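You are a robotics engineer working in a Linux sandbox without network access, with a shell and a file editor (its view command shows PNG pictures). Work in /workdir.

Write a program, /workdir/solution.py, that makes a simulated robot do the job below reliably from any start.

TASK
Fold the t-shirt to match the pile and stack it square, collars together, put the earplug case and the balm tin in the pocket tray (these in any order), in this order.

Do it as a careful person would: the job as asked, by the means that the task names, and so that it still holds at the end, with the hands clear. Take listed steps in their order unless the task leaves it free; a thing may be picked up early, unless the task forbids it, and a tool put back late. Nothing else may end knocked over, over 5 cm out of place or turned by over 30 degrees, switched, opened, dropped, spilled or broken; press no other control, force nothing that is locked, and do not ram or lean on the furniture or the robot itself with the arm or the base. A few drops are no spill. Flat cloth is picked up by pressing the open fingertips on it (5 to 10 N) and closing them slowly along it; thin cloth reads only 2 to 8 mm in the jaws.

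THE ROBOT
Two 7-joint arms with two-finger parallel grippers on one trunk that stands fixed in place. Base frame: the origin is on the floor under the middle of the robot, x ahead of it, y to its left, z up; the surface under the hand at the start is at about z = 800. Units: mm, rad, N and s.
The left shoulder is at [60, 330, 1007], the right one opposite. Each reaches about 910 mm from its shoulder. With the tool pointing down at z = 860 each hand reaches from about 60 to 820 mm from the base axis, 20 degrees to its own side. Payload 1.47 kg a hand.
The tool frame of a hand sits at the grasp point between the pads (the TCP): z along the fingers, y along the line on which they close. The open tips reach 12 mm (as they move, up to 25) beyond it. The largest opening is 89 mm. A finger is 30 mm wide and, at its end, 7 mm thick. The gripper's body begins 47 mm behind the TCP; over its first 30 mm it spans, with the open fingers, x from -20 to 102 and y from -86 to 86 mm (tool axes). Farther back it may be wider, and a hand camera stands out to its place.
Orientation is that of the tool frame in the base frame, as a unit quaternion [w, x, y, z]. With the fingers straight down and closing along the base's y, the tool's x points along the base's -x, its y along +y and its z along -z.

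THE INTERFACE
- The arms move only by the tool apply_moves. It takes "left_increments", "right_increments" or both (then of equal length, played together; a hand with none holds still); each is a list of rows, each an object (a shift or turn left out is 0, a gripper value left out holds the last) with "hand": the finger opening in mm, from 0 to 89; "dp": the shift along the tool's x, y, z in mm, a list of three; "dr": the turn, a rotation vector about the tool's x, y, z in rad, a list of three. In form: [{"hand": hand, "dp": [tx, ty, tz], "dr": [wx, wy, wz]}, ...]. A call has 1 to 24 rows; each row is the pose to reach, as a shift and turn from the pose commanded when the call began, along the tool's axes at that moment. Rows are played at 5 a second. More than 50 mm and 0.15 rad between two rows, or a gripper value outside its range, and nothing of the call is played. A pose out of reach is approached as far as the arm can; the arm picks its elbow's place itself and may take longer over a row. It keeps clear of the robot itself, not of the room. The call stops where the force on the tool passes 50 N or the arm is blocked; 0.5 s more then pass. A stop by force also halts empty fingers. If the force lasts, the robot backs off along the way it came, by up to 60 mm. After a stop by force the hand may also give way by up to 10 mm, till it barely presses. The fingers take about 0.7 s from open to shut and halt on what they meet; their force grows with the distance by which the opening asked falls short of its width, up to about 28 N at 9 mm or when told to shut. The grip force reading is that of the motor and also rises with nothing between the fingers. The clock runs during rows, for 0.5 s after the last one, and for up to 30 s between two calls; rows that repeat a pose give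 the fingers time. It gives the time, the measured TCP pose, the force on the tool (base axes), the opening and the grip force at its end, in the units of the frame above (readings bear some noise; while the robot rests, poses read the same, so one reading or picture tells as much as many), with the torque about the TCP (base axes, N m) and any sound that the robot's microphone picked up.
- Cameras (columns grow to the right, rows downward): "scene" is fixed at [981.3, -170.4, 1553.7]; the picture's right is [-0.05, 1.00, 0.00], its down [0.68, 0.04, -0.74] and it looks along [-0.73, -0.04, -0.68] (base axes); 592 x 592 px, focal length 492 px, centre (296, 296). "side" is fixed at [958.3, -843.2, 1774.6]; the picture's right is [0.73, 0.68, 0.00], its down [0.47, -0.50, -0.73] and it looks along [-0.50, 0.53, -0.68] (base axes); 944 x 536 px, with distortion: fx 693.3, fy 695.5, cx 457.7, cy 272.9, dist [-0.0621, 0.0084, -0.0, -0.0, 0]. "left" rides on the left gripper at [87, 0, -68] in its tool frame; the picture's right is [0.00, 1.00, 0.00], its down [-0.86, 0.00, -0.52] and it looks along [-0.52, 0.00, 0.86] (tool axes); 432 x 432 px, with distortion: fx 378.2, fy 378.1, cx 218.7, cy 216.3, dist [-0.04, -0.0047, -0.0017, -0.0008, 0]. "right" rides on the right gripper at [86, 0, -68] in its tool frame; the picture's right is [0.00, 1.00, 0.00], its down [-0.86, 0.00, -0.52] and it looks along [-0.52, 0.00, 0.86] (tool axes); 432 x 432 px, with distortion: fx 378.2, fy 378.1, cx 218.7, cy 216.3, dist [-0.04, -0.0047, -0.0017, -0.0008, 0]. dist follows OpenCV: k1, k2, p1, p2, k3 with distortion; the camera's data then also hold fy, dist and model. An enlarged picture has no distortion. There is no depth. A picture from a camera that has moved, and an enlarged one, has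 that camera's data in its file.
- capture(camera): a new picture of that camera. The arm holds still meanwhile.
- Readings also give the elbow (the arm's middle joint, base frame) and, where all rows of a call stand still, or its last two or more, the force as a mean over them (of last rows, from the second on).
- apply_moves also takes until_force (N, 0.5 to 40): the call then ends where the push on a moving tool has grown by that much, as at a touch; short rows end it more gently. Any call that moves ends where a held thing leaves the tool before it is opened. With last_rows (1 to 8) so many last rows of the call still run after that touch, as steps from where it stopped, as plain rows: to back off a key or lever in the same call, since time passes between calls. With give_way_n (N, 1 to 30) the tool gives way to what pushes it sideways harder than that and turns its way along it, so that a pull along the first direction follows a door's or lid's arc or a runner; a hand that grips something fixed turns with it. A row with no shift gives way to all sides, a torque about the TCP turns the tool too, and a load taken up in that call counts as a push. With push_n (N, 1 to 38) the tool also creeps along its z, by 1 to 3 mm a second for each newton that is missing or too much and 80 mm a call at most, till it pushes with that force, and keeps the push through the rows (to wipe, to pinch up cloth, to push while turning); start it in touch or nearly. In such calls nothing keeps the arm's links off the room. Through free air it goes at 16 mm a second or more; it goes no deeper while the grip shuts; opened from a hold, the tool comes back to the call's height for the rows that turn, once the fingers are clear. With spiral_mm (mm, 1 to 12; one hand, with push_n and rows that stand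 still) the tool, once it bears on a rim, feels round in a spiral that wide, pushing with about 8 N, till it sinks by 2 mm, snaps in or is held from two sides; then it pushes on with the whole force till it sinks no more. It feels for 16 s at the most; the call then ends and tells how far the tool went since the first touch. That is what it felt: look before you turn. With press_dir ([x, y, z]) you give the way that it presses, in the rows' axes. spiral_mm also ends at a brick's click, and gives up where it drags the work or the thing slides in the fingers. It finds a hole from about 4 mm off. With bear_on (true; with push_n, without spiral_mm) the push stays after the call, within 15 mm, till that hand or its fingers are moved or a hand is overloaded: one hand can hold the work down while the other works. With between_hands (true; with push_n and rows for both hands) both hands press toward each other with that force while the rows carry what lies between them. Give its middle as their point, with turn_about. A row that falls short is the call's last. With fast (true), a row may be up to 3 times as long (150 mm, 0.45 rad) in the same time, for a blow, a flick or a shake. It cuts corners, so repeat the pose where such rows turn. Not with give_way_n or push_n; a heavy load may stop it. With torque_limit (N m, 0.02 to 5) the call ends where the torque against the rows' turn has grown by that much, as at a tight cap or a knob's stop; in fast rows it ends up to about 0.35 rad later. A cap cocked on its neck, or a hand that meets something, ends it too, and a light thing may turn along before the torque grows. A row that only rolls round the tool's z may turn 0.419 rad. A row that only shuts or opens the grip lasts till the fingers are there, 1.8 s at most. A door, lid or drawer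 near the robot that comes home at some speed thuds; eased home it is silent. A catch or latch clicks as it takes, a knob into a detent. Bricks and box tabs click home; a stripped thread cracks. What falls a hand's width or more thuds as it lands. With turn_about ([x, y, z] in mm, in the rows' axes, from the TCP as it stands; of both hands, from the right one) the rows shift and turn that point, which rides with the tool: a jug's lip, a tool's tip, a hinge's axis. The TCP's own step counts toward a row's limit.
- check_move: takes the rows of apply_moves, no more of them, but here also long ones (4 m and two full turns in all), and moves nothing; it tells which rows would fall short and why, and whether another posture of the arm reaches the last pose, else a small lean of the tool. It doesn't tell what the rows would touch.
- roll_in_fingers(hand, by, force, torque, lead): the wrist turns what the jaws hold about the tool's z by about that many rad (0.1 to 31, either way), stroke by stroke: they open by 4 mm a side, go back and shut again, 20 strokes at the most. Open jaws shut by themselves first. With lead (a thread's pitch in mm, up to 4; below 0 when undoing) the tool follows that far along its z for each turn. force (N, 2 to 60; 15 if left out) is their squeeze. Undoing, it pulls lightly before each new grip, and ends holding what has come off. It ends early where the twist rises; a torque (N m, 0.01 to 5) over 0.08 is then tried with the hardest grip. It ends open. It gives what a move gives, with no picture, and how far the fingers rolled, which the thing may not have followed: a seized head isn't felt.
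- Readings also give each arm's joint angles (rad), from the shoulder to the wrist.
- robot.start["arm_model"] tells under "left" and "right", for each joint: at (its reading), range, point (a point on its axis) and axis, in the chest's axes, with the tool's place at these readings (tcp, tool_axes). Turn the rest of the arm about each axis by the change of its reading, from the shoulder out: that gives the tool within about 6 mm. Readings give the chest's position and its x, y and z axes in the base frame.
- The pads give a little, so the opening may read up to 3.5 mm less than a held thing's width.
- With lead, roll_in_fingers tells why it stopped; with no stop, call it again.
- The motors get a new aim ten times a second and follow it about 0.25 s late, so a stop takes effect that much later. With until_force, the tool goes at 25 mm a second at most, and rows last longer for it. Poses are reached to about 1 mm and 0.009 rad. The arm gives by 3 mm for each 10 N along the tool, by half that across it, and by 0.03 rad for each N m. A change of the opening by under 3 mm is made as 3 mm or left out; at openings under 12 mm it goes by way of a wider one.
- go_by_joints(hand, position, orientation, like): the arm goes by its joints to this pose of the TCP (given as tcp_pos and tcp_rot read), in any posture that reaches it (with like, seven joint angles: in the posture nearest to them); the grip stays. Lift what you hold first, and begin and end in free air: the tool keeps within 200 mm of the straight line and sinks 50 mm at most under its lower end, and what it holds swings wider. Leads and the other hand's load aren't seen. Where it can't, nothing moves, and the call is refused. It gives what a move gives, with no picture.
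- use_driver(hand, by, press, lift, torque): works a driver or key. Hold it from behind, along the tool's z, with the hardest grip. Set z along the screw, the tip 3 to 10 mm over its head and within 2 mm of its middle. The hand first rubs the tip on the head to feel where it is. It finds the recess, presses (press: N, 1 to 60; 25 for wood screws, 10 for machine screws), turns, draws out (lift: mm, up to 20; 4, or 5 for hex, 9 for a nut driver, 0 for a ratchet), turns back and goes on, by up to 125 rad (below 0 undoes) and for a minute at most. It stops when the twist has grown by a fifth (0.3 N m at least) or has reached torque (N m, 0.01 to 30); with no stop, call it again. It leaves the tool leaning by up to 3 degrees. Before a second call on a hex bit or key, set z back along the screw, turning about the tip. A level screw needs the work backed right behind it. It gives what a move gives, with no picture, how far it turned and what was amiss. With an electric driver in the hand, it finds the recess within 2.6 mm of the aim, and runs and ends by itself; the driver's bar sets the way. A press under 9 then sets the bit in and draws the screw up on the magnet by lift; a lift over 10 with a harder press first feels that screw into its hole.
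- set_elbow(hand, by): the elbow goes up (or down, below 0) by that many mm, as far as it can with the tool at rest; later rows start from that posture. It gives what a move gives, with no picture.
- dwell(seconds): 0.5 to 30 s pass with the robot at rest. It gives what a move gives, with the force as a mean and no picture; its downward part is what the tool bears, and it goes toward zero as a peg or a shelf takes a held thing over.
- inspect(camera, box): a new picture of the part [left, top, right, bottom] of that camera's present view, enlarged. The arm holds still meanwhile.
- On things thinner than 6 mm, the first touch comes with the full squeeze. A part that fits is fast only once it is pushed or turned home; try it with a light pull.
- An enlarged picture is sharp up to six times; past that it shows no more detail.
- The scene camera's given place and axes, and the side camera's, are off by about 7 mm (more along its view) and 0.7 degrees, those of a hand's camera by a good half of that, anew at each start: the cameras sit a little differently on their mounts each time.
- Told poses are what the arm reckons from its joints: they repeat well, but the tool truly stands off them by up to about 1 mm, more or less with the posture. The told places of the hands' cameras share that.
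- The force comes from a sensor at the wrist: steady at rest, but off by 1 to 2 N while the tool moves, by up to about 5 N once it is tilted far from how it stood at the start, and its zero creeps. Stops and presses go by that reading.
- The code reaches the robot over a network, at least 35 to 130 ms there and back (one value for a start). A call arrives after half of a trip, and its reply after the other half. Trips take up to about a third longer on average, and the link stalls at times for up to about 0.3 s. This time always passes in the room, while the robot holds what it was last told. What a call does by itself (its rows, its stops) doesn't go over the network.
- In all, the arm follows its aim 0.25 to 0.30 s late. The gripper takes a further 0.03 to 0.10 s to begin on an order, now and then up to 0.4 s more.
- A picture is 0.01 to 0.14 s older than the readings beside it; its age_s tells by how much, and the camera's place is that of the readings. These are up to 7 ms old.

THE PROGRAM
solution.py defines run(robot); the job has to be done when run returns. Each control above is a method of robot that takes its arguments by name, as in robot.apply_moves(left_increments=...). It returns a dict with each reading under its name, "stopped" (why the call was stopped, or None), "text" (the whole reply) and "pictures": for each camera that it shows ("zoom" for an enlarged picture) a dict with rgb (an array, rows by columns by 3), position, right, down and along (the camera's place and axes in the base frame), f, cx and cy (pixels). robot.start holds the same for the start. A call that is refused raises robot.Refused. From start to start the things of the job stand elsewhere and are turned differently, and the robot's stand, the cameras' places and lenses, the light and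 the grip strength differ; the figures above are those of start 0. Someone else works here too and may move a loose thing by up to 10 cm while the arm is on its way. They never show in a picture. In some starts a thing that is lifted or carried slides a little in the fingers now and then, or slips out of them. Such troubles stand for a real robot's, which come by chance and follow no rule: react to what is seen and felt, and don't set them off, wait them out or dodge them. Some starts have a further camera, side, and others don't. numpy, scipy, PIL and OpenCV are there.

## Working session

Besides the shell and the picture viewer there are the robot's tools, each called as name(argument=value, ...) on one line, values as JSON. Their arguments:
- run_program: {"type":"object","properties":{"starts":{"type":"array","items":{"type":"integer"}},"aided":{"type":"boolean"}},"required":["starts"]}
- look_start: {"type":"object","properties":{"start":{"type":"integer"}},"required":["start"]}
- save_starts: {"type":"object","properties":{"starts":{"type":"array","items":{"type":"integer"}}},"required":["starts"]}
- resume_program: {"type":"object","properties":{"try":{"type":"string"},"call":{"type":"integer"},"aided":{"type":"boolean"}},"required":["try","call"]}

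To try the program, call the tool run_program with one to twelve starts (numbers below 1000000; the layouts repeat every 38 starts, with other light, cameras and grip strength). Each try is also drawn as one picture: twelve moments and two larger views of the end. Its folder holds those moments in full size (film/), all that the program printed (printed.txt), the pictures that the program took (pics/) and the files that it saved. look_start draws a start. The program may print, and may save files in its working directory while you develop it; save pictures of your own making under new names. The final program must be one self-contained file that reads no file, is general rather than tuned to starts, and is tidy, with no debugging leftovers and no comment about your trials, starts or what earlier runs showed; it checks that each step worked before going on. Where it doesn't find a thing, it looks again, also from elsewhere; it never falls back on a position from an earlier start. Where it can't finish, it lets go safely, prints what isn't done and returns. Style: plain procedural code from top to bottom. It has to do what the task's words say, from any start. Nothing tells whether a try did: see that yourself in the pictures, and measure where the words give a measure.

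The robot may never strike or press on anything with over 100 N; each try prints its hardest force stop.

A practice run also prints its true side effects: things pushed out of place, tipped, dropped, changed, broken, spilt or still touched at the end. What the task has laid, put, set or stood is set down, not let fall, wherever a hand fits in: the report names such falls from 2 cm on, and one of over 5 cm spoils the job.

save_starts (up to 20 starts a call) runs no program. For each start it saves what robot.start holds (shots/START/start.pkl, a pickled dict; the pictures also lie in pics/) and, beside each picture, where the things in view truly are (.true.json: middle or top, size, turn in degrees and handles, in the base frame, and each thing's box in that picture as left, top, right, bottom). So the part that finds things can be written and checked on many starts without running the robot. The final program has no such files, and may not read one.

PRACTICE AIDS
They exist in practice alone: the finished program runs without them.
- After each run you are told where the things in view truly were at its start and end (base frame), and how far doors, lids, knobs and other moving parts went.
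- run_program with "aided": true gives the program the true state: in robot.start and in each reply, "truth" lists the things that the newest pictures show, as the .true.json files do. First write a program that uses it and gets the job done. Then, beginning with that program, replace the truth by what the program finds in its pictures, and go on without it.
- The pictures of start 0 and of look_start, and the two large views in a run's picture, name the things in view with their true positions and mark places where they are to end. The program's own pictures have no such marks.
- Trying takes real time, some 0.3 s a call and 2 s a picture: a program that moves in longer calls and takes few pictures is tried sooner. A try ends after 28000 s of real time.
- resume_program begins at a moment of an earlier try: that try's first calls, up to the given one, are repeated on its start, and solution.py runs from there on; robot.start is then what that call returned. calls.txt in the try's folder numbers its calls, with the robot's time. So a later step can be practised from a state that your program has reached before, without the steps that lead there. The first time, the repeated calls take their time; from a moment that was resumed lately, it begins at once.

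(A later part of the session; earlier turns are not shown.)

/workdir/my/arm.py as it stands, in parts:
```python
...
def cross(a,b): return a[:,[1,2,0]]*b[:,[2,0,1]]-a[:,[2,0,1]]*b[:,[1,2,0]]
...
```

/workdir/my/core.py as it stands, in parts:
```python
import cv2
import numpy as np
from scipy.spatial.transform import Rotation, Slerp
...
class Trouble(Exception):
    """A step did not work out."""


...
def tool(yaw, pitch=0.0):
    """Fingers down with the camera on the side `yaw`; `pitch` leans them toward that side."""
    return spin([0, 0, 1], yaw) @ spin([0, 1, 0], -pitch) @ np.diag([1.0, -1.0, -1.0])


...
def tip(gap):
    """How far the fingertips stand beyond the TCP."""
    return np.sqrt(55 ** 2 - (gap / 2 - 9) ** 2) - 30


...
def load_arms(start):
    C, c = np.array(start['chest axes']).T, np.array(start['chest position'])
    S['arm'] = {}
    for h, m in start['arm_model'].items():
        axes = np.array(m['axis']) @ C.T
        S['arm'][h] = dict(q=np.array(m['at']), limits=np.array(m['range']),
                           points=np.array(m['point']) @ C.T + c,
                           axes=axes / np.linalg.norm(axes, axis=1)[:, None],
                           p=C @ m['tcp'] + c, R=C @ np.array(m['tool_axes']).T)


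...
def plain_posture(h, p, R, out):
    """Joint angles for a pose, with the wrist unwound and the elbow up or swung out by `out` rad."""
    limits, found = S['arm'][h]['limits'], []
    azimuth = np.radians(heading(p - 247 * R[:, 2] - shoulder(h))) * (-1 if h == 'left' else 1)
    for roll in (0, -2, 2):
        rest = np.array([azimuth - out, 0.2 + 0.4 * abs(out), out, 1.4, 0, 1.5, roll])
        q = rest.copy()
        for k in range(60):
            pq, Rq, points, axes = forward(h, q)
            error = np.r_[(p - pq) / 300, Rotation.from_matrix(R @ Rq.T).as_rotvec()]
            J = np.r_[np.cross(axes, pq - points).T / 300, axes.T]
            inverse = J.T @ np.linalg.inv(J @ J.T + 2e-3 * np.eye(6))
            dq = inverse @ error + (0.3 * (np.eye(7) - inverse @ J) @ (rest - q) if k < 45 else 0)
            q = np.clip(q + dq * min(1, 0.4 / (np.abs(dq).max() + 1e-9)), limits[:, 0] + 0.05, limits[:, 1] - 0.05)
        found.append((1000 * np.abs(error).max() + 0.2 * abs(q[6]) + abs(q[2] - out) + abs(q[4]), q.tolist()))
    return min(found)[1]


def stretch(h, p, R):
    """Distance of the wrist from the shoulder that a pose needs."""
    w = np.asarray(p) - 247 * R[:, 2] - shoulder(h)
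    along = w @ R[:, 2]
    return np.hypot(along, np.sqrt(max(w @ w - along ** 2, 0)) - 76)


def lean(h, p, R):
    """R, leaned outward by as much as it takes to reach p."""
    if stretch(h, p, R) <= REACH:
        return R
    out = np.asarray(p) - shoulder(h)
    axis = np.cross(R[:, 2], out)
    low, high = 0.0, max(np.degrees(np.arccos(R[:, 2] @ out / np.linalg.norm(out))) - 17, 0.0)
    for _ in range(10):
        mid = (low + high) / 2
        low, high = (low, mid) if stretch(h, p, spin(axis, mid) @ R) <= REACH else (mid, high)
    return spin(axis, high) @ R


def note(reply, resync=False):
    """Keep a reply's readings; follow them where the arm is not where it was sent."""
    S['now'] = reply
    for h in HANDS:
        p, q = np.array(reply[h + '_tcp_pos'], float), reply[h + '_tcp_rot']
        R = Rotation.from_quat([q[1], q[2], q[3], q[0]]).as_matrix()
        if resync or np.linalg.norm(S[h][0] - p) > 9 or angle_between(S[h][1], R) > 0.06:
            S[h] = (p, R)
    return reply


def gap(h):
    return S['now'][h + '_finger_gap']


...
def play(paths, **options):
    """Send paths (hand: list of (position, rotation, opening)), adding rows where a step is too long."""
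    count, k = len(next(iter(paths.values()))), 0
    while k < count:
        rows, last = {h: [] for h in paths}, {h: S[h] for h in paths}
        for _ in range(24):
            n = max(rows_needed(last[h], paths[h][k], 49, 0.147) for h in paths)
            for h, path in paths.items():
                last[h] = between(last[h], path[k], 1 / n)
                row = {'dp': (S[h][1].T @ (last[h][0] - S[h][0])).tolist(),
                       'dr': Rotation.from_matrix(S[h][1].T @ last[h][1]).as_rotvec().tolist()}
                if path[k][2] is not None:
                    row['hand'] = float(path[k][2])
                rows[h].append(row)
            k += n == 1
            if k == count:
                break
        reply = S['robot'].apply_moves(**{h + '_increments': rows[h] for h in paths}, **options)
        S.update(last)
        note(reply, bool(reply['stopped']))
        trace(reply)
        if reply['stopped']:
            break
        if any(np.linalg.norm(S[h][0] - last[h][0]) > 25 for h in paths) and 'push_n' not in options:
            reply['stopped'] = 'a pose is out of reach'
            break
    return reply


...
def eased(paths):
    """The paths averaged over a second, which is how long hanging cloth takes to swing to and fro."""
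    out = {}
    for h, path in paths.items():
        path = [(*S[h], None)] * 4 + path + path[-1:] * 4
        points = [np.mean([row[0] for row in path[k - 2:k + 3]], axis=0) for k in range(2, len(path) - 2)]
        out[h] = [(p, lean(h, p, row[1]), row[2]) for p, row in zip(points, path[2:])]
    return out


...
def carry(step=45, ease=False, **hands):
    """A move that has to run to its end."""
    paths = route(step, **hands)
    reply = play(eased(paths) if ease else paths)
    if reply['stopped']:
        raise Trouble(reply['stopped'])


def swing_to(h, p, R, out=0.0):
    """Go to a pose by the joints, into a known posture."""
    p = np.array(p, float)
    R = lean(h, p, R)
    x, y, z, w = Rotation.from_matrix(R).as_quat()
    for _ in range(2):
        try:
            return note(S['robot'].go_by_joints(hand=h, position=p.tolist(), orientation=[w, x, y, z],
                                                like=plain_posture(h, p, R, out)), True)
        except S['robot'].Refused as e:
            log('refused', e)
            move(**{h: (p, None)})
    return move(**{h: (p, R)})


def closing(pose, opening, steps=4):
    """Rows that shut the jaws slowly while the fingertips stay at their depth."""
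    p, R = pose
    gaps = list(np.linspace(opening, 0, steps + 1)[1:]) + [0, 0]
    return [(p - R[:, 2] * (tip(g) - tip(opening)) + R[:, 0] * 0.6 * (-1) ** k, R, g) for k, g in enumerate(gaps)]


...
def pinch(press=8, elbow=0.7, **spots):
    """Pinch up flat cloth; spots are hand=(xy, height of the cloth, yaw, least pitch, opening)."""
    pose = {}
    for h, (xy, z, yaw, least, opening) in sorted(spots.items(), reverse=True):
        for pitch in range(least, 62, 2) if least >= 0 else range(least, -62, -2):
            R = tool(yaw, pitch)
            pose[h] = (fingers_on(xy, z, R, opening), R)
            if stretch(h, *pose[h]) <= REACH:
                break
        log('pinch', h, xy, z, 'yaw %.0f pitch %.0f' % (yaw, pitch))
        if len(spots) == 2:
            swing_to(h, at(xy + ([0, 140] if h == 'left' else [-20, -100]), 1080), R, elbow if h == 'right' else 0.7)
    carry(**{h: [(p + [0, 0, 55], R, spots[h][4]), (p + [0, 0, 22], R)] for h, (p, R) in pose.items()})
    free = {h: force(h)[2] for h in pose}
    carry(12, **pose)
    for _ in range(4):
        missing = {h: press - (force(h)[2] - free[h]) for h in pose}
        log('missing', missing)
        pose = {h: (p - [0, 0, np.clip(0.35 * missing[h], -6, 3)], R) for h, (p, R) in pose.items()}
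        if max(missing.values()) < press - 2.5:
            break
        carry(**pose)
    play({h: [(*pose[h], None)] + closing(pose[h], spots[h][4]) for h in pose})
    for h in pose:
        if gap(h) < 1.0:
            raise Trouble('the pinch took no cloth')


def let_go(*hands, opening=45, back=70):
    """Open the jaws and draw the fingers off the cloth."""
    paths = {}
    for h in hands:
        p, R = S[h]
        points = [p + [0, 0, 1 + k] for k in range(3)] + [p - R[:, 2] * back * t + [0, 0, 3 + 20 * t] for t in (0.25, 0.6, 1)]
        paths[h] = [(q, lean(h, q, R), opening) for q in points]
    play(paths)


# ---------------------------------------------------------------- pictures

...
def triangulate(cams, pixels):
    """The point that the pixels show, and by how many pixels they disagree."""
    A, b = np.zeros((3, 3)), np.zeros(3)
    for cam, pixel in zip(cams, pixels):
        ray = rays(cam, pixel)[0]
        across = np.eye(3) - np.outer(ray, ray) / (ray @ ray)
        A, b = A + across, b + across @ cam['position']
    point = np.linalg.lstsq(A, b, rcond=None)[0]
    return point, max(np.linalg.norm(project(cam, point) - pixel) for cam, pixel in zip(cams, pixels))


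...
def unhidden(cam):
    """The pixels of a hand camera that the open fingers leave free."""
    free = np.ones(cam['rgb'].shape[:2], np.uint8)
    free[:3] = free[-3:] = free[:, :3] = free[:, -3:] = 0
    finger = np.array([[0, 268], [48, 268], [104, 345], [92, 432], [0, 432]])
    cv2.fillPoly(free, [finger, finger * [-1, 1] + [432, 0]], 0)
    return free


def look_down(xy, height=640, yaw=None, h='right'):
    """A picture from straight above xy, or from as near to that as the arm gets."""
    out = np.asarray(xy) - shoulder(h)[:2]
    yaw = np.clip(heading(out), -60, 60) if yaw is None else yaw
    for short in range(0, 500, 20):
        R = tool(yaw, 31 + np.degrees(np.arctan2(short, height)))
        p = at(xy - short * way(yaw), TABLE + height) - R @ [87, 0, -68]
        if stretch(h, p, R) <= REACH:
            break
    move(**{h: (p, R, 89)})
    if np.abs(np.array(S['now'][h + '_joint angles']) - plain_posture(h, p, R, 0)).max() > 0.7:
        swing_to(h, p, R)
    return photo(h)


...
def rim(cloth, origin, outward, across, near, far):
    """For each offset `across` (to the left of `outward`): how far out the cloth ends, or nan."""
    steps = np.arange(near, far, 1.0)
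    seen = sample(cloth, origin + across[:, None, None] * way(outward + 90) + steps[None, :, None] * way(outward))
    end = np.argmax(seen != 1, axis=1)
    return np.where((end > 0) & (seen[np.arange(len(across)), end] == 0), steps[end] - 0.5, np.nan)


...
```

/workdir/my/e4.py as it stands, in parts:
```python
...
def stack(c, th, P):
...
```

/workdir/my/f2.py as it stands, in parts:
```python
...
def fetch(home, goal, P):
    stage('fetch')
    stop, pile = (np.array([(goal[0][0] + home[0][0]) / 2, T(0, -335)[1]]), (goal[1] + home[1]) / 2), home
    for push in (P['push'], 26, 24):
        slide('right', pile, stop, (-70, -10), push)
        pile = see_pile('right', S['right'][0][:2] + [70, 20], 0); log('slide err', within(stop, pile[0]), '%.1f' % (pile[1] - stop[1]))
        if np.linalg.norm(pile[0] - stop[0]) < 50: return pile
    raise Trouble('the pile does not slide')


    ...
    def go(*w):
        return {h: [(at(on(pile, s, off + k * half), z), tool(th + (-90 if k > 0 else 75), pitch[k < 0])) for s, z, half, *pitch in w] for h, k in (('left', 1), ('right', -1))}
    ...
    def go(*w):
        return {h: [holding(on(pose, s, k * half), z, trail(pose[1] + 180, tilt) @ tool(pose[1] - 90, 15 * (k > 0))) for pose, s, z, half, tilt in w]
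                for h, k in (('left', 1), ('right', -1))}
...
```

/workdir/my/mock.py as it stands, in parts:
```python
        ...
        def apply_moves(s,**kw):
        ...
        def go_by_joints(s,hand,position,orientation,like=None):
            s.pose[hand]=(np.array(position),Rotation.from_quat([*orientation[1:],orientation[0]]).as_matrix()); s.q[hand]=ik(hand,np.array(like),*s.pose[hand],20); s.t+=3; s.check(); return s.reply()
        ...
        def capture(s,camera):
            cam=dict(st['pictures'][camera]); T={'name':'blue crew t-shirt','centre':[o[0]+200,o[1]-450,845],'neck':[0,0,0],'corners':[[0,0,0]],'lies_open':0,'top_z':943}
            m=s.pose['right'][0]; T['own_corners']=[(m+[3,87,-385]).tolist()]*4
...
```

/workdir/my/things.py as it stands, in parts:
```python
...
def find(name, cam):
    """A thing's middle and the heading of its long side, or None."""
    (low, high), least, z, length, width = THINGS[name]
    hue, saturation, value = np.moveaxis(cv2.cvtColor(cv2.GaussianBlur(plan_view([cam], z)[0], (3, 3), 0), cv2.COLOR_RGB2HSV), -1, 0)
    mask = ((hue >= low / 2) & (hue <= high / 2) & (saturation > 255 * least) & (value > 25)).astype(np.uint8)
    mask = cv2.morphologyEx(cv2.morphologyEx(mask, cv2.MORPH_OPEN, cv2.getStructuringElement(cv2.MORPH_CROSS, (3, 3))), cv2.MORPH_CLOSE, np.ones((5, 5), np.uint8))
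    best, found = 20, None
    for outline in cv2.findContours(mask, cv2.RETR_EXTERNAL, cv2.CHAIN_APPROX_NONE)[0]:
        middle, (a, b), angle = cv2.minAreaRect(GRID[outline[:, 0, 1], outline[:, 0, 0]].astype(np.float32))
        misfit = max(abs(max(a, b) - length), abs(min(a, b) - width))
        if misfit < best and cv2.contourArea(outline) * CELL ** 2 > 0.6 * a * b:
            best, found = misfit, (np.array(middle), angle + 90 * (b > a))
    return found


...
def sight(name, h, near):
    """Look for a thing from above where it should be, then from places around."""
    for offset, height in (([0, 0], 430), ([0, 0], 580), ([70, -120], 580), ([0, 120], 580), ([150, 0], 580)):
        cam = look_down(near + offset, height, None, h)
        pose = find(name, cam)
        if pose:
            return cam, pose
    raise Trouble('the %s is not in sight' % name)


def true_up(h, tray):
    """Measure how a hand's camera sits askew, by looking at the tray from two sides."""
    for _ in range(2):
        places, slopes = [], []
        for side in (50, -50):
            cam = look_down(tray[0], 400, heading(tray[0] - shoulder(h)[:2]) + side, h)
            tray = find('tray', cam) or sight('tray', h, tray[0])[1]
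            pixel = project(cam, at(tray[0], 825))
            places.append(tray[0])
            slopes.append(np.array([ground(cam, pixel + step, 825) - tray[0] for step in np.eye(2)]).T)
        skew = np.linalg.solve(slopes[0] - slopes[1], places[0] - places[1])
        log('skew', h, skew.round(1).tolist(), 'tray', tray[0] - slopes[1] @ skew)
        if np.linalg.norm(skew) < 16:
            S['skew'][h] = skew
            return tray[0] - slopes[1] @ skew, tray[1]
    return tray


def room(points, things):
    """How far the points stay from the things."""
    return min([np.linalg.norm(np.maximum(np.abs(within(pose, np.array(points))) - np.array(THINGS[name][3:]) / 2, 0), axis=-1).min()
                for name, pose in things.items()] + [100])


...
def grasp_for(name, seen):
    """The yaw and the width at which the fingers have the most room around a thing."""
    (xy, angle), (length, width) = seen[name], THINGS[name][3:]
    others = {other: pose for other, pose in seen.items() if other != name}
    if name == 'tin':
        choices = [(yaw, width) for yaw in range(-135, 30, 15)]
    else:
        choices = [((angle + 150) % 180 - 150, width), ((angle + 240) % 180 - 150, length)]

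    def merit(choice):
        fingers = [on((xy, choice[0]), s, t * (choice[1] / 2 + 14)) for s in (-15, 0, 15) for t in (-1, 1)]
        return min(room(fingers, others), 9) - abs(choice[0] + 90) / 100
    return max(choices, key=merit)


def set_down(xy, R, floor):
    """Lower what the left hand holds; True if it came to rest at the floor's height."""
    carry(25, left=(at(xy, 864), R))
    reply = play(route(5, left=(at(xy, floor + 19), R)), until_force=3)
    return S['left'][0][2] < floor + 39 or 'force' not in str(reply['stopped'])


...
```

View /workdir/my/v.png

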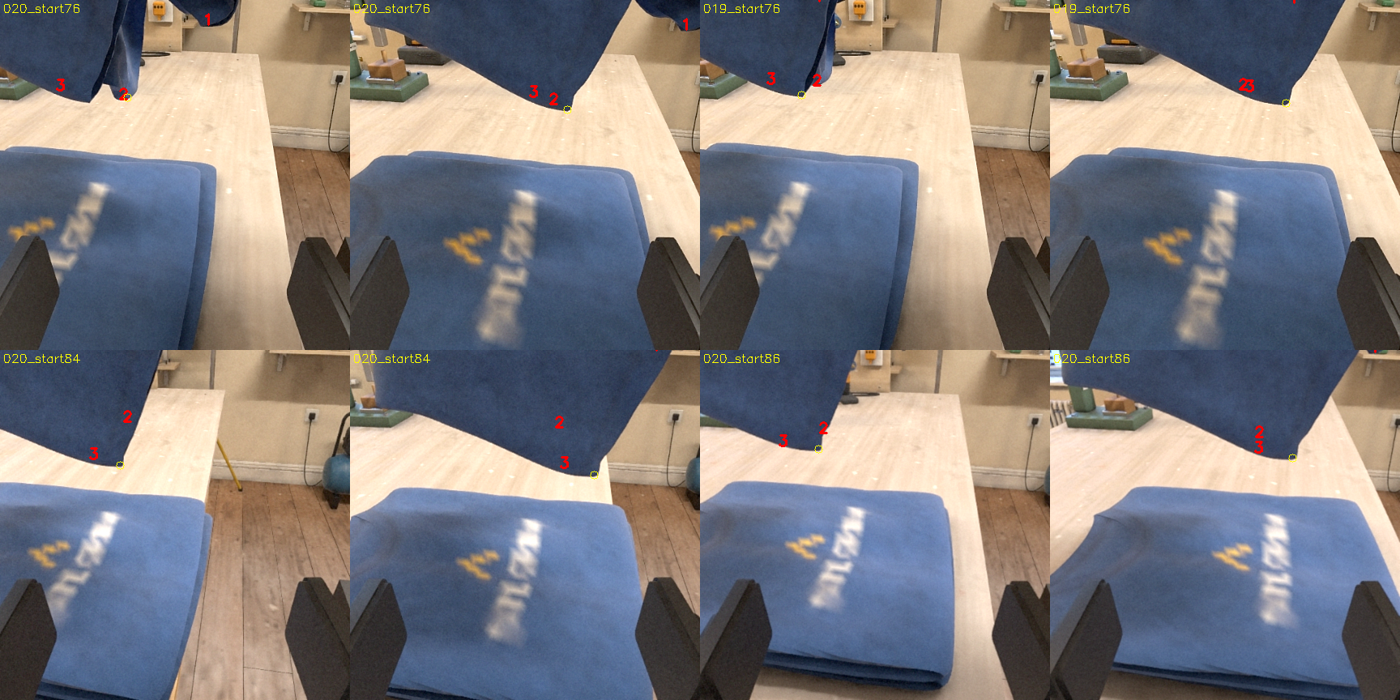

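```bash
cd /workdir; cat > my/final.py <<'E'
"""Fold the t-shirt onto its pile, then put the balm tin and the earplug case in the pocket tray.

The pile stands out of the left arm's reach, so it is slid between the arms, the shirt is
folded on top of it, and the whole pile is pushed back to its place.

A place is a pair (xy, heading in degrees). For the pile and the shirt the heading points to
the collar; s runs that way from the middle and t to the left of it. Lengths are in mm.
"""
import cv2
import numpy as np
from scipy.spatial.transform import Rotation, Slerp

HANDS = ('left', 'right')
TABLE = 800.0
PILE_TOP = 839.0
PILE_HALF = (186.0, 143.0)    # half the pile's length and width
SPINE = -183.0                # where the hands lay the cross fold, along the pile
DRILL = 430.0                 # how far behind the bench's near edge the drill's bit ends
REACH = 628.0                 # how far from its shoulder a wrist is let go
S = {}                        # the robot, its latest readings, the commanded poses, what was seen


class Trouble(Exception):
    """A step did not work out."""


# ---------------------------------------------------------------- geometry

def way(deg):
    return np.array([np.cos(np.radians(deg)), np.sin(np.radians(deg))])


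def heading(v):
    return np.degrees(np.arctan2(v[1], v[0]))


def wrap(deg):
    return (deg + 180) % 360 - 180


def on(place, s, t):
    """The point s ahead of a place and t to its left."""
    return place[0] + s * way(place[1]) + t * way(place[1] + 90)


def within(place, xy):
    """The s and t of points, seen from a place."""
    return (xy - place[0]) @ np.array([way(place[1]), way(place[1] + 90)]).T


def at(xy, z):
    return np.array([xy[0], xy[1], z], float)


def spin(axis, deg):
    axis = np.asarray(axis, float)
    return cv2.Rodrigues(axis / np.linalg.norm(axis) * np.radians(deg))[0]


def tool(yaw, pitch=0.0):
    """Fingers down with the camera on the side `yaw`; `pitch` leans them toward that side."""
    return spin([0, 0, 1], yaw) @ spin([0, 1, 0], -pitch) @ np.diag([1.0, -1.0, -1.0])


def trail(motion, deg):
    """The tilt that makes the fingers trail behind a hand going the way `motion`."""
    return spin(at(way(motion + 90), 0), deg)


def angle_between(A, B):
    return Rotation.from_matrix(A.T @ B).magnitude()


def tip(opening):
    """How far the fingertips stand beyond the TCP."""
    return np.sqrt(55 ** 2 - (opening / 2 - 9) ** 2) - 30


def fingers_on(xy, z, R, opening):
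    """The pose in which the open fingertips touch the height z at xy."""
    return at(xy, z + 15 * abs(R[2, 0]) + (opening / 2 + 7) * abs(R[2, 1])) - R[:, 2] * tip(opening), R


def holding(xy, z, R):
    """The pose in which pinched cloth leaves the jaws at xy and z."""
    return at(xy, z) - 18 * R[:, 2], R


# ---------------------------------------------------------------- the arms

def load_arms(start):
    C, c = np.array(start['chest axes']).T, np.array(start['chest position'])
    S['arm'] = {}
    for h, m in start['arm_model'].items():
        axes = np.array(m['axis']) @ C.T
        S['arm'][h] = dict(q=np.array(m['at']), limits=np.array(m['range']),
                           points=np.array(m['point']) @ C.T + c,
                           axes=axes / np.linalg.norm(axes, axis=1)[:, None],
                           p=C @ m['tcp'] + c, R=C @ np.array(m['tool_axes']).T)


def shoulder(h):
    return np.array([60.0, 330.0 if h == 'left' else -330.0, 1007.0])


def from_shoulder(h, xy):
    return xy - shoulder(h)[:2]


def forward(h, q):
    """The tool's pose and the joints' points and axes at the joint angles q."""
    m, R, t, points, axes = S['arm'][h], np.eye(3), np.zeros(3), [], []
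    for i in range(7):
        points.append(R @ m['points'][i] + t)
        axes.append(R @ m['axes'][i])
        turn = cv2.Rodrigues(m['axes'][i] * (q[i] - m['q'][i]))[0]
        t, R = t + R @ (m['points'][i] - turn @ m['points'][i]), R @ turn
    return R @ m['p'] + t, R @ m['R'], np.array(points), np.array(axes)


def plain_posture(h, p, R, out):
    """Joint angles for a pose, with the wrist unwound and the elbow up or swung out by `out` rad."""
    limits, found = S['arm'][h]['limits'], []
    azimuth = np.radians(heading(p - 247 * R[:, 2] - shoulder(h))) * (-1 if h == 'left' else 1)
    for roll in (0, -2, 2):
        rest = np.array([azimuth - out, 0.2 + 0.4 * abs(out), out, 1.4, 0, 1.5, roll])
        q = rest.copy()
        for k in range(60):
            pq, Rq, points, axes = forward(h, q)
            error = np.r_[(p - pq) / 300, Rotation.from_matrix(R @ Rq.T).as_rotvec()]
            J = np.r_[np.cross(axes, pq - points).T / 300, axes.T]
            inverse = J.T @ np.linalg.inv(J @ J.T + 2e-3 * np.eye(6))
            dq = inverse @ error + (0.3 * (np.eye(7) - inverse @ J) @ (rest - q) if k < 45 else 0)
            q = np.clip(q + dq * min(1, 0.4 / (np.abs(dq).max() + 1e-9)), limits[:, 0] + 0.05, limits[:, 1] - 0.05)
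        found.append((1000 * np.abs(error).max() + 0.2 * abs(q[6]) + abs(q[2] - out) + abs(q[4]), q.tolist()))
    return min(found)[1]


def stretch(h, p, R):
    """Distance of the wrist from the shoulder that a pose needs."""
    w = np.asarray(p) - 247 * R[:, 2] - shoulder(h)
    along = w @ R[:, 2]
    return np.hypot(along, np.sqrt(max(w @ w - along ** 2, 0)) - 76)


def lean(h, p, R):
    """R, leaned outward by as much as it takes to reach p."""
    if stretch(h, p, R) <= REACH:
        return R
    out = np.asarray(p) - shoulder(h)
    axis = np.cross(R[:, 2], out)
    low, high = 0.0, max(np.degrees(np.arccos(R[:, 2] @ out / np.linalg.norm(out))) - 17, 0.0)
    for _ in range(10):
        mid = (low + high) / 2
        low, high = (low, mid) if stretch(h, p, spin(axis, mid) @ R) <= REACH else (mid, high)
    return spin(axis, high) @ R


def note(reply, resync=False):
    """Keep a reply's readings; follow them where the arm is not where it was sent."""
    S['now'] = reply
    for h in HANDS:
        p, q = np.array(reply[h + '_tcp_pos'], float), reply[h + '_tcp_rot']
        R = Rotation.from_quat([q[1], q[2], q[3], q[0]]).as_matrix()
        if resync or np.linalg.norm(S[h][0] - p) > 9 or angle_between(S[h][1], R) > 0.06:
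            S[h] = (p, R)
    return reply


def gap(h):
    return S['now'][h + '_finger_gap']


def between(a, b, t):
    return a[0] + (b[0] - a[0]) * t, Slerp([0, 1], Rotation.from_matrix([a[1], b[1]]))(t).as_matrix()


def rows_needed(a, b, step, turn):
    return max(1, int(np.ceil(max(np.linalg.norm(b[0] - a[0]) / step, angle_between(a[1], b[1]) / turn))))


def play(paths, **options):
    """Send paths (hand: list of (position, rotation, opening)), adding rows where a step is too long."""
    count, k = len(next(iter(paths.values()))), 0
    while k < count:
        rows, last = {h: [] for h in paths}, {h: S[h] for h in paths}
        for _ in range(24):
            n = max(rows_needed(last[h], paths[h][k], 49, 0.147) for h in paths)
            for h, path in paths.items():
                last[h] = between(last[h], path[k], 1 / n)
                row = {'dp': (S[h][1].T @ (last[h][0] - S[h][0])).tolist(),
                       'dr': Rotation.from_matrix(S[h][1].T @ last[h][1]).as_rotvec().tolist()}
                if path[k][2] is not None:
                    row['hand'] = float(path[k][2])
                rows[h].append(row)
            k += n == 1
            if k == count:
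                break
        reply = S['robot'].apply_moves(**{h + '_increments': rows[h] for h in paths}, **options)
        S.update(last)
        note(reply, bool(reply['stopped']) or 'push_n' in options)
        if reply['stopped']:
            return reply['stopped']
        if 'push_n' not in options and any(np.linalg.norm(S[h][0] - last[h][0]) > 25 for h in paths):
            return 'a pose is out of reach'
    return None


def route(step=45, **hands):
    """Paths through waypoints (position, rotation[, opening]); None keeps what was there."""
    hands = {h: w if isinstance(w, list) else [w] for h, w in hands.items()}
    here, paths = {h: S[h] for h in hands}, {h: [] for h in hands}
    for k in range(max(map(len, hands.values()))):
        goal = {}
        for h, waypoints in hands.items():
            p, R, opening = (*waypoints[min(k, len(waypoints) - 1)], None)[:3]
            p = here[h][0] if p is None else np.array(p, float)
            goal[h] = (p, lean(h, p, here[h][1] if R is None else R), opening)
        n = max(rows_needed(here[h], goal[h], step, 0.135) for h in hands)
        for h in hands:
            for i in range(n):
                p, R = between(here[h], goal[h], (i + 1) / n)
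                paths[h].append((p, lean(h, p, R), goal[h][2]))
            here[h] = goal[h]
    return paths


def eased(paths):
    """The paths averaged over a second, which is how long hanging cloth takes to swing to and fro."""
    out = {}
    for h, path in paths.items():
        path = [(*S[h], None)] * 4 + path + path[-1:] * 4
        points = [np.mean([row[0] for row in path[k - 2:k + 3]], axis=0) for k in range(2, len(path) - 2)]
        out[h] = [(p, lean(h, p, row[1]), row[2]) for p, row in zip(points, path[2:])]
    return out


def move(step=45, **hands):
    """A move of empty hands; one that is cut short, other than by force, is taken up once more."""
    paths = route(step, **hands)
    stopped = play(paths)
    if stopped and 'force' not in stopped:
        play(route(step, **{h: path[-1] for h, path in paths.items()}))


def carry(step=45, ease=False, **hands):
    """A move that has to run to its end."""
    paths = route(step, **hands)
    stopped = play(eased(paths) if ease else paths)
    if stopped:
        raise Trouble(stopped)


def swing_to(h, p, R, out=0.0):
    """Go to a pose by the joints, into a known posture."""
    p = np.array(p, float)
    R = lean(h, p, R)
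    x, y, z, w = Rotation.from_matrix(R).as_quat()
    for _ in range(2):
        try:
            note(S['robot'].go_by_joints(hand=h, position=p.tolist(), orientation=[w, x, y, z],
                                         like=plain_posture(h, p, R, out)), True)
            return
        except S['robot'].Refused:
            move(**{h: (p, None)})
    move(**{h: (p, R)})


def closing(pose, opening):
    """Rows that shut the jaws slowly while the fingertips stay at their depth."""
    p, R = pose
    gaps = list(np.linspace(opening, 0, 5)[1:]) + [0, 0]
    return [(p - R[:, 2] * (tip(g) - tip(opening)) + R[:, 0] * 0.6 * (-1) ** k, R, g) for k, g in enumerate(gaps)]


def has_cloth(h):
    return 1.0 <= gap(h) < 25


def pinch(press=8, elbow=0.7, **spots):
    """Pinch up flat cloth; spots are hand=(xy, height of the cloth, yaw, least pitch, opening)."""
    poses = {}
    for h, (xy, z, yaw, least, opening) in sorted(spots.items(), reverse=True):
        for pitch in range(least, 62, 2):
            poses[h] = fingers_on(xy, z, tool(yaw, pitch), opening)
            if stretch(h, *poses[h]) <= REACH:
                break
        if len(spots) == 2:
            aside, out = ([0, 140], 0.7) if h == 'left' else ([-20, -100], elbow)
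            swing_to(h, at(xy + aside, 1080), poses[h][1], out)
    for _ in range(3):
        carry(**{h: [(p + [0, 0, 55], R, spots[h][4]), (p + [0, 0, 22], R)] for h, (p, R) in poses.items()})
        free = {h: S['now'][h + '_force'][2] for h in poses}
        carry(12, **poses)
        for _ in range(4):
            missing = {h: press - (S['now'][h + '_force'][2] - free[h]) for h in poses}
            poses = {h: (p - [0, 0, np.clip(0.35 * missing[h], -6, 3)], R) for h, (p, R) in poses.items()}
            if max(missing.values()) < press - 2.5:
                break
            carry(**poses)
        play({h: [(*poses[h], None)] + closing(poses[h], spots[h][4]) for h in poses})
        poses = {h: pose for h, pose in poses.items() if not has_cloth(h)}
        if not poses:
            return
    raise Trouble('the fingers get no cloth')


def let_go(*hands, opening=45, back=70):
    """Open the jaws and draw the fingers off the cloth."""
    paths = {}
    for h in hands:
        p, R = S[h]
        points = [p + [0, 0, 1 + k] for k in range(3)]
        points += [p - R[:, 2] * back * t + [0, 0, 3 + 20 * t] for t in (0.25, 0.6, 1)]
        paths[h] = [(q, lean(h, q, R), opening) for q in points]
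    play(paths)


# ---------------------------------------------------------------- pictures

CELL = 2.0
GRID = np.stack(np.meshgrid(np.arange(50, 1150, CELL), np.arange(-1200, 450, CELL), indexing='ij'), -1)


def photo(h):
    cam = dict(S['robot'].capture(camera=h)['pictures'][h])
    cam.update({key: np.asarray(cam[key], float) for key in ('position', 'right', 'down', 'along')})
    cam['cx'], cam['cy'] = np.array([cam['cx'], cam['cy']]) + S['skew'][h]
    return cam


def project(cam, points):
    d = np.asarray(points, float) - cam['position']
    depth = np.maximum(d @ cam['along'], 1e-3)
    x, y = d @ cam['right'] / depth, d @ cam['down'] / depth
    if cam.get('dist') is not None:
        k1, k2, p1, p2, k3 = cam['dist']
        r = np.minimum(x * x + y * y, 1.5)
        s = 1 + r * (k1 + r * (k2 + r * k3))
        x, y = x * s + 2 * p1 * x * y + p2 * (r + 2 * x * x), y * s + p1 * (r + 2 * y * y) + 2 * p2 * x * y
    return np.stack([cam['f'] * x + cam['cx'] - 0.5, cam.get('fy', cam['f']) * y + cam['cy'] - 0.5], -1)


def ray(cam, pixel):
    K = np.array([[cam['f'], 0, cam['cx'] - 0.5], [0, cam.get('fy', cam['f']), cam['cy'] - 0.5], [0, 0, 1]])
    dist = np.array(cam['dist'] if cam.get('dist') is not None else [0.0] * 5, float)
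    x, y = cv2.undistortPoints(np.asarray(pixel, float).reshape(1, 1, 2), K, dist).ravel()
    return x * cam['right'] + y * cam['down'] + cam['along']


def ground(cam, pixel, z):
    d = ray(cam, pixel)
    return (cam['position'] + d * (z - cam['position'][2]) / d[2])[:2]


def triangulate(cams, pixels):
    """The point that the pixels show, and by how many pixels they disagree."""
    A, b = np.zeros((3, 3)), np.zeros(3)
    for cam, pixel in zip(cams, pixels):
        d = ray(cam, pixel)
        across = np.eye(3) - np.outer(d, d) / (d @ d)
        A, b = A + across, b + across @ cam['position']
    point = np.linalg.lstsq(A, b, rcond=None)[0]
    return point, max(np.linalg.norm(project(cam, point) - pixel) for cam, pixel in zip(cams, pixels))


def blue(rgb):
    """The mask of the shirts' colour."""
    r, g, b = np.moveaxis(cv2.blur(rgb, (3, 3)).astype(np.float32), -1, 0)
    mask = ((b - r > 0.06 * (b + r) + 2) & (b > g)).astype(np.uint8)
    return cv2.morphologyEx(mask, cv2.MORPH_OPEN, np.ones((3, 3), np.uint8))


def unhidden(cam):
    """The pixels of a hand camera that the open fingers leave free."""
    free = np.ones(cam['rgb'].shape[:2], np.uint8)
    free[:3] = free[-3:] = free[:, :3] = free[:, -3:] = 0
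    finger = np.array([[0, 268], [48, 268], [104, 345], [92, 432], [0, 432]])
    cv2.fillPoly(free, [finger, finger * [-1, 1] + [432, 0]], 0)
    return free


def look_down(xy, height, yaw=None, h='right'):
    """A picture from straight above xy, or from as near to that as the arm gets."""
    yaw = np.clip(heading(from_shoulder(h, xy)), -60, 60) if yaw is None else yaw
    for short in range(0, 500, 20):
        R = tool(yaw, 31 + np.degrees(np.arctan2(short, height)))
        p = at(xy - short * way(yaw), TABLE + height) - R @ [87, 0, -68]
        if stretch(h, p, R) <= REACH:
            break
    move(**{h: (p, R, 89)})
    if np.abs(np.array(S['now'][h + '_joint angles']) - plain_posture(h, p, R, 0)).max() > 0.7:
        swing_to(h, p, R)
    return photo(h)


def plan_view(cam, z):
    """A picture laid on the plane at height z: its colours, and 1 for cloth, 0 for none, -1 for unseen."""
    uv = project(cam, np.dstack([GRID, np.full(GRID.shape[:2], z)])).astype(np.float32)
    seen = cv2.remap(unhidden(cam), uv, None, cv2.INTER_NEAREST) > 0
    rgb = cv2.remap(cam['rgb'], uv, None, cv2.INTER_LINEAR) * seen[..., None]
    cloth = blue(rgb)
    for outline in cv2.findContours(cloth, cv2.RETR_LIST, cv2.CHAIN_APPROX_SIMPLE)[0]:
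        if cv2.contourArea(outline) * CELL ** 2 < 12000:
            cv2.drawContours(cloth, [outline], -1, 1, -1)
    return rgb, np.where(seen, cloth.astype(np.int8), -1)


def sample(view, xy):
    i = np.clip(np.rint((xy - GRID[0, 0]) / CELL).astype(int), 0, np.array(GRID.shape[:2]) - 1)
    return view[i[..., 0], i[..., 1]]


def rim(cloth, origin, outward, across, near, far):
    """For each offset `across` (to the left of `outward`): how far out the cloth ends, or nan."""
    steps = np.arange(near, far, 1.0)
    seen = sample(cloth, origin + across[:, None, None] * way(outward + 90) + steps[None, :, None] * way(outward))
    end = np.argmax(seen != 1, axis=1)
    return np.where((end > 0) & (seen[np.arange(len(across)), end] == 0), steps[end] - 0.5, np.nan)


def edge(cloth, origin, outward, span, near, far):
    """The straight edge that ends the cloth that way, as a point on it and its normal; or None."""
    across = np.linspace(*span, 31)
    depth = rim(cloth, origin, outward, across, near, far)
    best = np.zeros(len(across), bool)
    for i in range(len(across)):
        for j in range(i + 6, len(across)):
            slope = (depth[j] - depth[i]) / (across[j] - across[i])
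            fits = np.abs(depth[i] + slope * (across - across[i]) - depth) < 4
            if abs(slope) < 0.45 and fits.sum() > best.sum():
                best = fits
    if best.sum() < 6:
        return None
    slope, offset = np.polyfit(across[best], depth[best], 1)
    middle = across[best].mean()
    return on((origin, outward), offset + slope * middle, middle), outward - np.degrees(np.arctan(slope))


def meet(a, b):
    """Where two lines cross that are each given by a point and a normal."""
    normals = np.array([way(a[1]), way(b[1])])
    return np.linalg.solve(normals, [normals[0] @ a[0], normals[1] @ b[0]])


def emblem(cam, z, near, radius):
    """The place of a folded shirt, from the yellow peak and the white words on its chest; or None."""
    rgb, cloth = plan_view(cam, z)
    r, _, b = np.moveaxis(rgb.astype(np.float32), -1, 0)
    inside = cv2.erode((cloth == 1).astype(np.uint8), np.ones((9, 9), np.uint8)) > 0
    inside &= np.linalg.norm(GRID - near, axis=-1) < radius
    if not inside.any():
        return None
    printed = inside & (r > 1.6 * np.median(r[inside]) + 20)
    peak, words = GRID[printed & (b < 0.72 * r)], GRID[printed & (b > 0.85 * r)]
    if len(peak) < 25 or len(words) < 100:
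        return None
    upright = np.linalg.eigh(np.cov(words.T))[1][:, 0]
    angle = heading(upright * np.sign(upright @ (peak.mean(0) - words.mean(0)))) + 0.5
    return on((peak.mean(0), angle), 21, -1.5), angle


def see_shirt(h, near, z, height=470, yaw=None):
    """Look for the topmost folded shirt where it should be, then from places around."""
    for offset, rise in (([-35, 0], 0), ([-35, -90], 100), ([-35, 90], 100), ([-100, 0], 150)):
        place = emblem(look_down(near + offset, min(height + rise, 660), yaw, h), z, near, 220)
        if place:
            return place
    raise Trouble('no folded shirt is in sight where one should be')


# ---------------------------------------------------------------- the bench and the small things

THINGS = {        # range of hue, least saturation, height of the top, length, width
    'tray': ((32, 56), 0.6, 825, 130, 100),
    'case': ((8, 31), 0.65, 818, 50, 36),
    'tin': ((85, 160), 0.22, 819, 46, 46)}


def find(name, cam):
    """A thing's middle and the heading of its long side, or None."""
    (low, high), least, z, length, width = THINGS[name]
    hsv = cv2.cvtColor(cv2.GaussianBlur(plan_view(cam, z)[0], (3, 3), 0), cv2.COLOR_RGB2HSV)
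    mask = cv2.inRange(hsv, (int(np.ceil(low / 2)), int(255 * least) + 1, 26), (high // 2, 255, 255))
    mask = cv2.morphologyEx(mask, cv2.MORPH_OPEN, cv2.getStructuringElement(cv2.MORPH_CROSS, (3, 3)))
    mask = cv2.morphologyEx(mask, cv2.MORPH_CLOSE, np.ones((5, 5), np.uint8))
    best, found = 20, None
    for outline in cv2.findContours(mask, cv2.RETR_EXTERNAL, cv2.CHAIN_APPROX_NONE)[0]:
        middle, (a, b), angle = cv2.minAreaRect(GRID[outline[:, 0, 1], outline[:, 0, 0]].astype(np.float32))
        misfit = max(abs(max(a, b) - length), abs(min(a, b) - width))
        if misfit < best and cv2.contourArea(outline) * CELL ** 2 > 0.6 * a * b:
            best, found = misfit, (np.array(middle), angle + 90 * (b > a))
    return found


def sight(name, h, near):
    """Look for a thing from above where it should be, then from places around."""
    for offset, height in (([0, 0], 430), ([0, 0], 580), ([70, -120], 580), ([0, 120], 580), ([150, 0], 580)):
        place = find(name, look_down(near + offset, height, None, h))
        if place:
            return place
    raise Trouble('the %s is not in sight' % name)


def true_up(h, tray):
    """Measure how a hand's camera sits askew, by looking at the tray from two sides."""
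    for _ in range(2):
        places, slopes = [], []
        for side in (50, -50):
            cam = look_down(tray[0], 400, heading(from_shoulder(h, tray[0])) + side, h)
            tray = find('tray', cam) or sight('tray', h, tray[0])
            pixel = project(cam, at(tray[0], 825))
            places.append(tray[0])
            slopes.append(np.array([ground(cam, pixel + step, 825) - tray[0] for step in np.eye(2)]).T)
        skew = np.linalg.solve(slopes[0] - slopes[1], places[0] - places[1])
        if np.linalg.norm(skew) < 16:
            S['skew'][h] = skew
            return tray[0] - slopes[1] @ skew, tray[1]
    return tray


def bench_corner(cam, tray):
    """The bench's near left corner, where the brightness first drops going outward from the tray; or None."""
    rgb = plan_view(cam, TABLE)[0]
    gray = np.where(rgb.any(-1) & np.any(np.abs(within(tray, GRID)) > [76, 61], axis=-1), rgb.mean(-1), np.nan)
    corner, steps = tray[0].copy(), np.arange(50, 300, CELL)
    for axis, outward, span in ((1, 90, (-220, 30)), (0, 180, (0, 170))):
        across = np.arange(*span, 4.0)
        seen = sample(gray, corner + across[:, None, None] * way(outward + 90) + steps[None, :, None] * way(outward))
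        drop = np.ma.median(np.ma.masked_invalid(1 - seen[:, 4:] / seen[:, :-4]), axis=0).filled(0)
        if drop.max() < 0.14:
            return None
        first = np.argmax(drop > 0.14)
        corner[axis] += way(outward)[axis] * steps[first + 2 + np.argmax(drop[first:first + 4])]
    return corner


def survey():
    """Find the bench, the small things and the pile. The bench's origin is on its near edge, before the drill."""
    swing_to('right', [400, -520, 1150], tool(0, 10))
    swing_to('left', [380, 150, 1200], tool(-10, 25))
    tray = true_up('left', sight('tray', 'left', np.array([380.0, 60])))
    for offset in ([40, 20], [0, 60], [60, -20]):
        cam = look_down(tray[0] + offset, 540, 0, 'left')
        tray = find('tray', cam) or tray
        corner = bench_corner(cam, tray)
        if corner is not None:
            break
    else:
        raise Trouble("the bench's corner is not in sight")
    S['bench'] = corner - [0, 252]
    S['seen'] = {name: find(name, cam) or sight(name, 'left', tray[0] + [100, -30]) for name in THINGS}
    swing_to('left', [330, 480, 1150], tool(-40, 30))
    true_up('right', tray)
    roughly = see_shirt('right', S['bench'] + [250, -660], PILE_TOP, 600)
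    return see_shirt('right', roughly[0], PILE_TOP)


def room(points, things):
    """How far the points stay from the things."""
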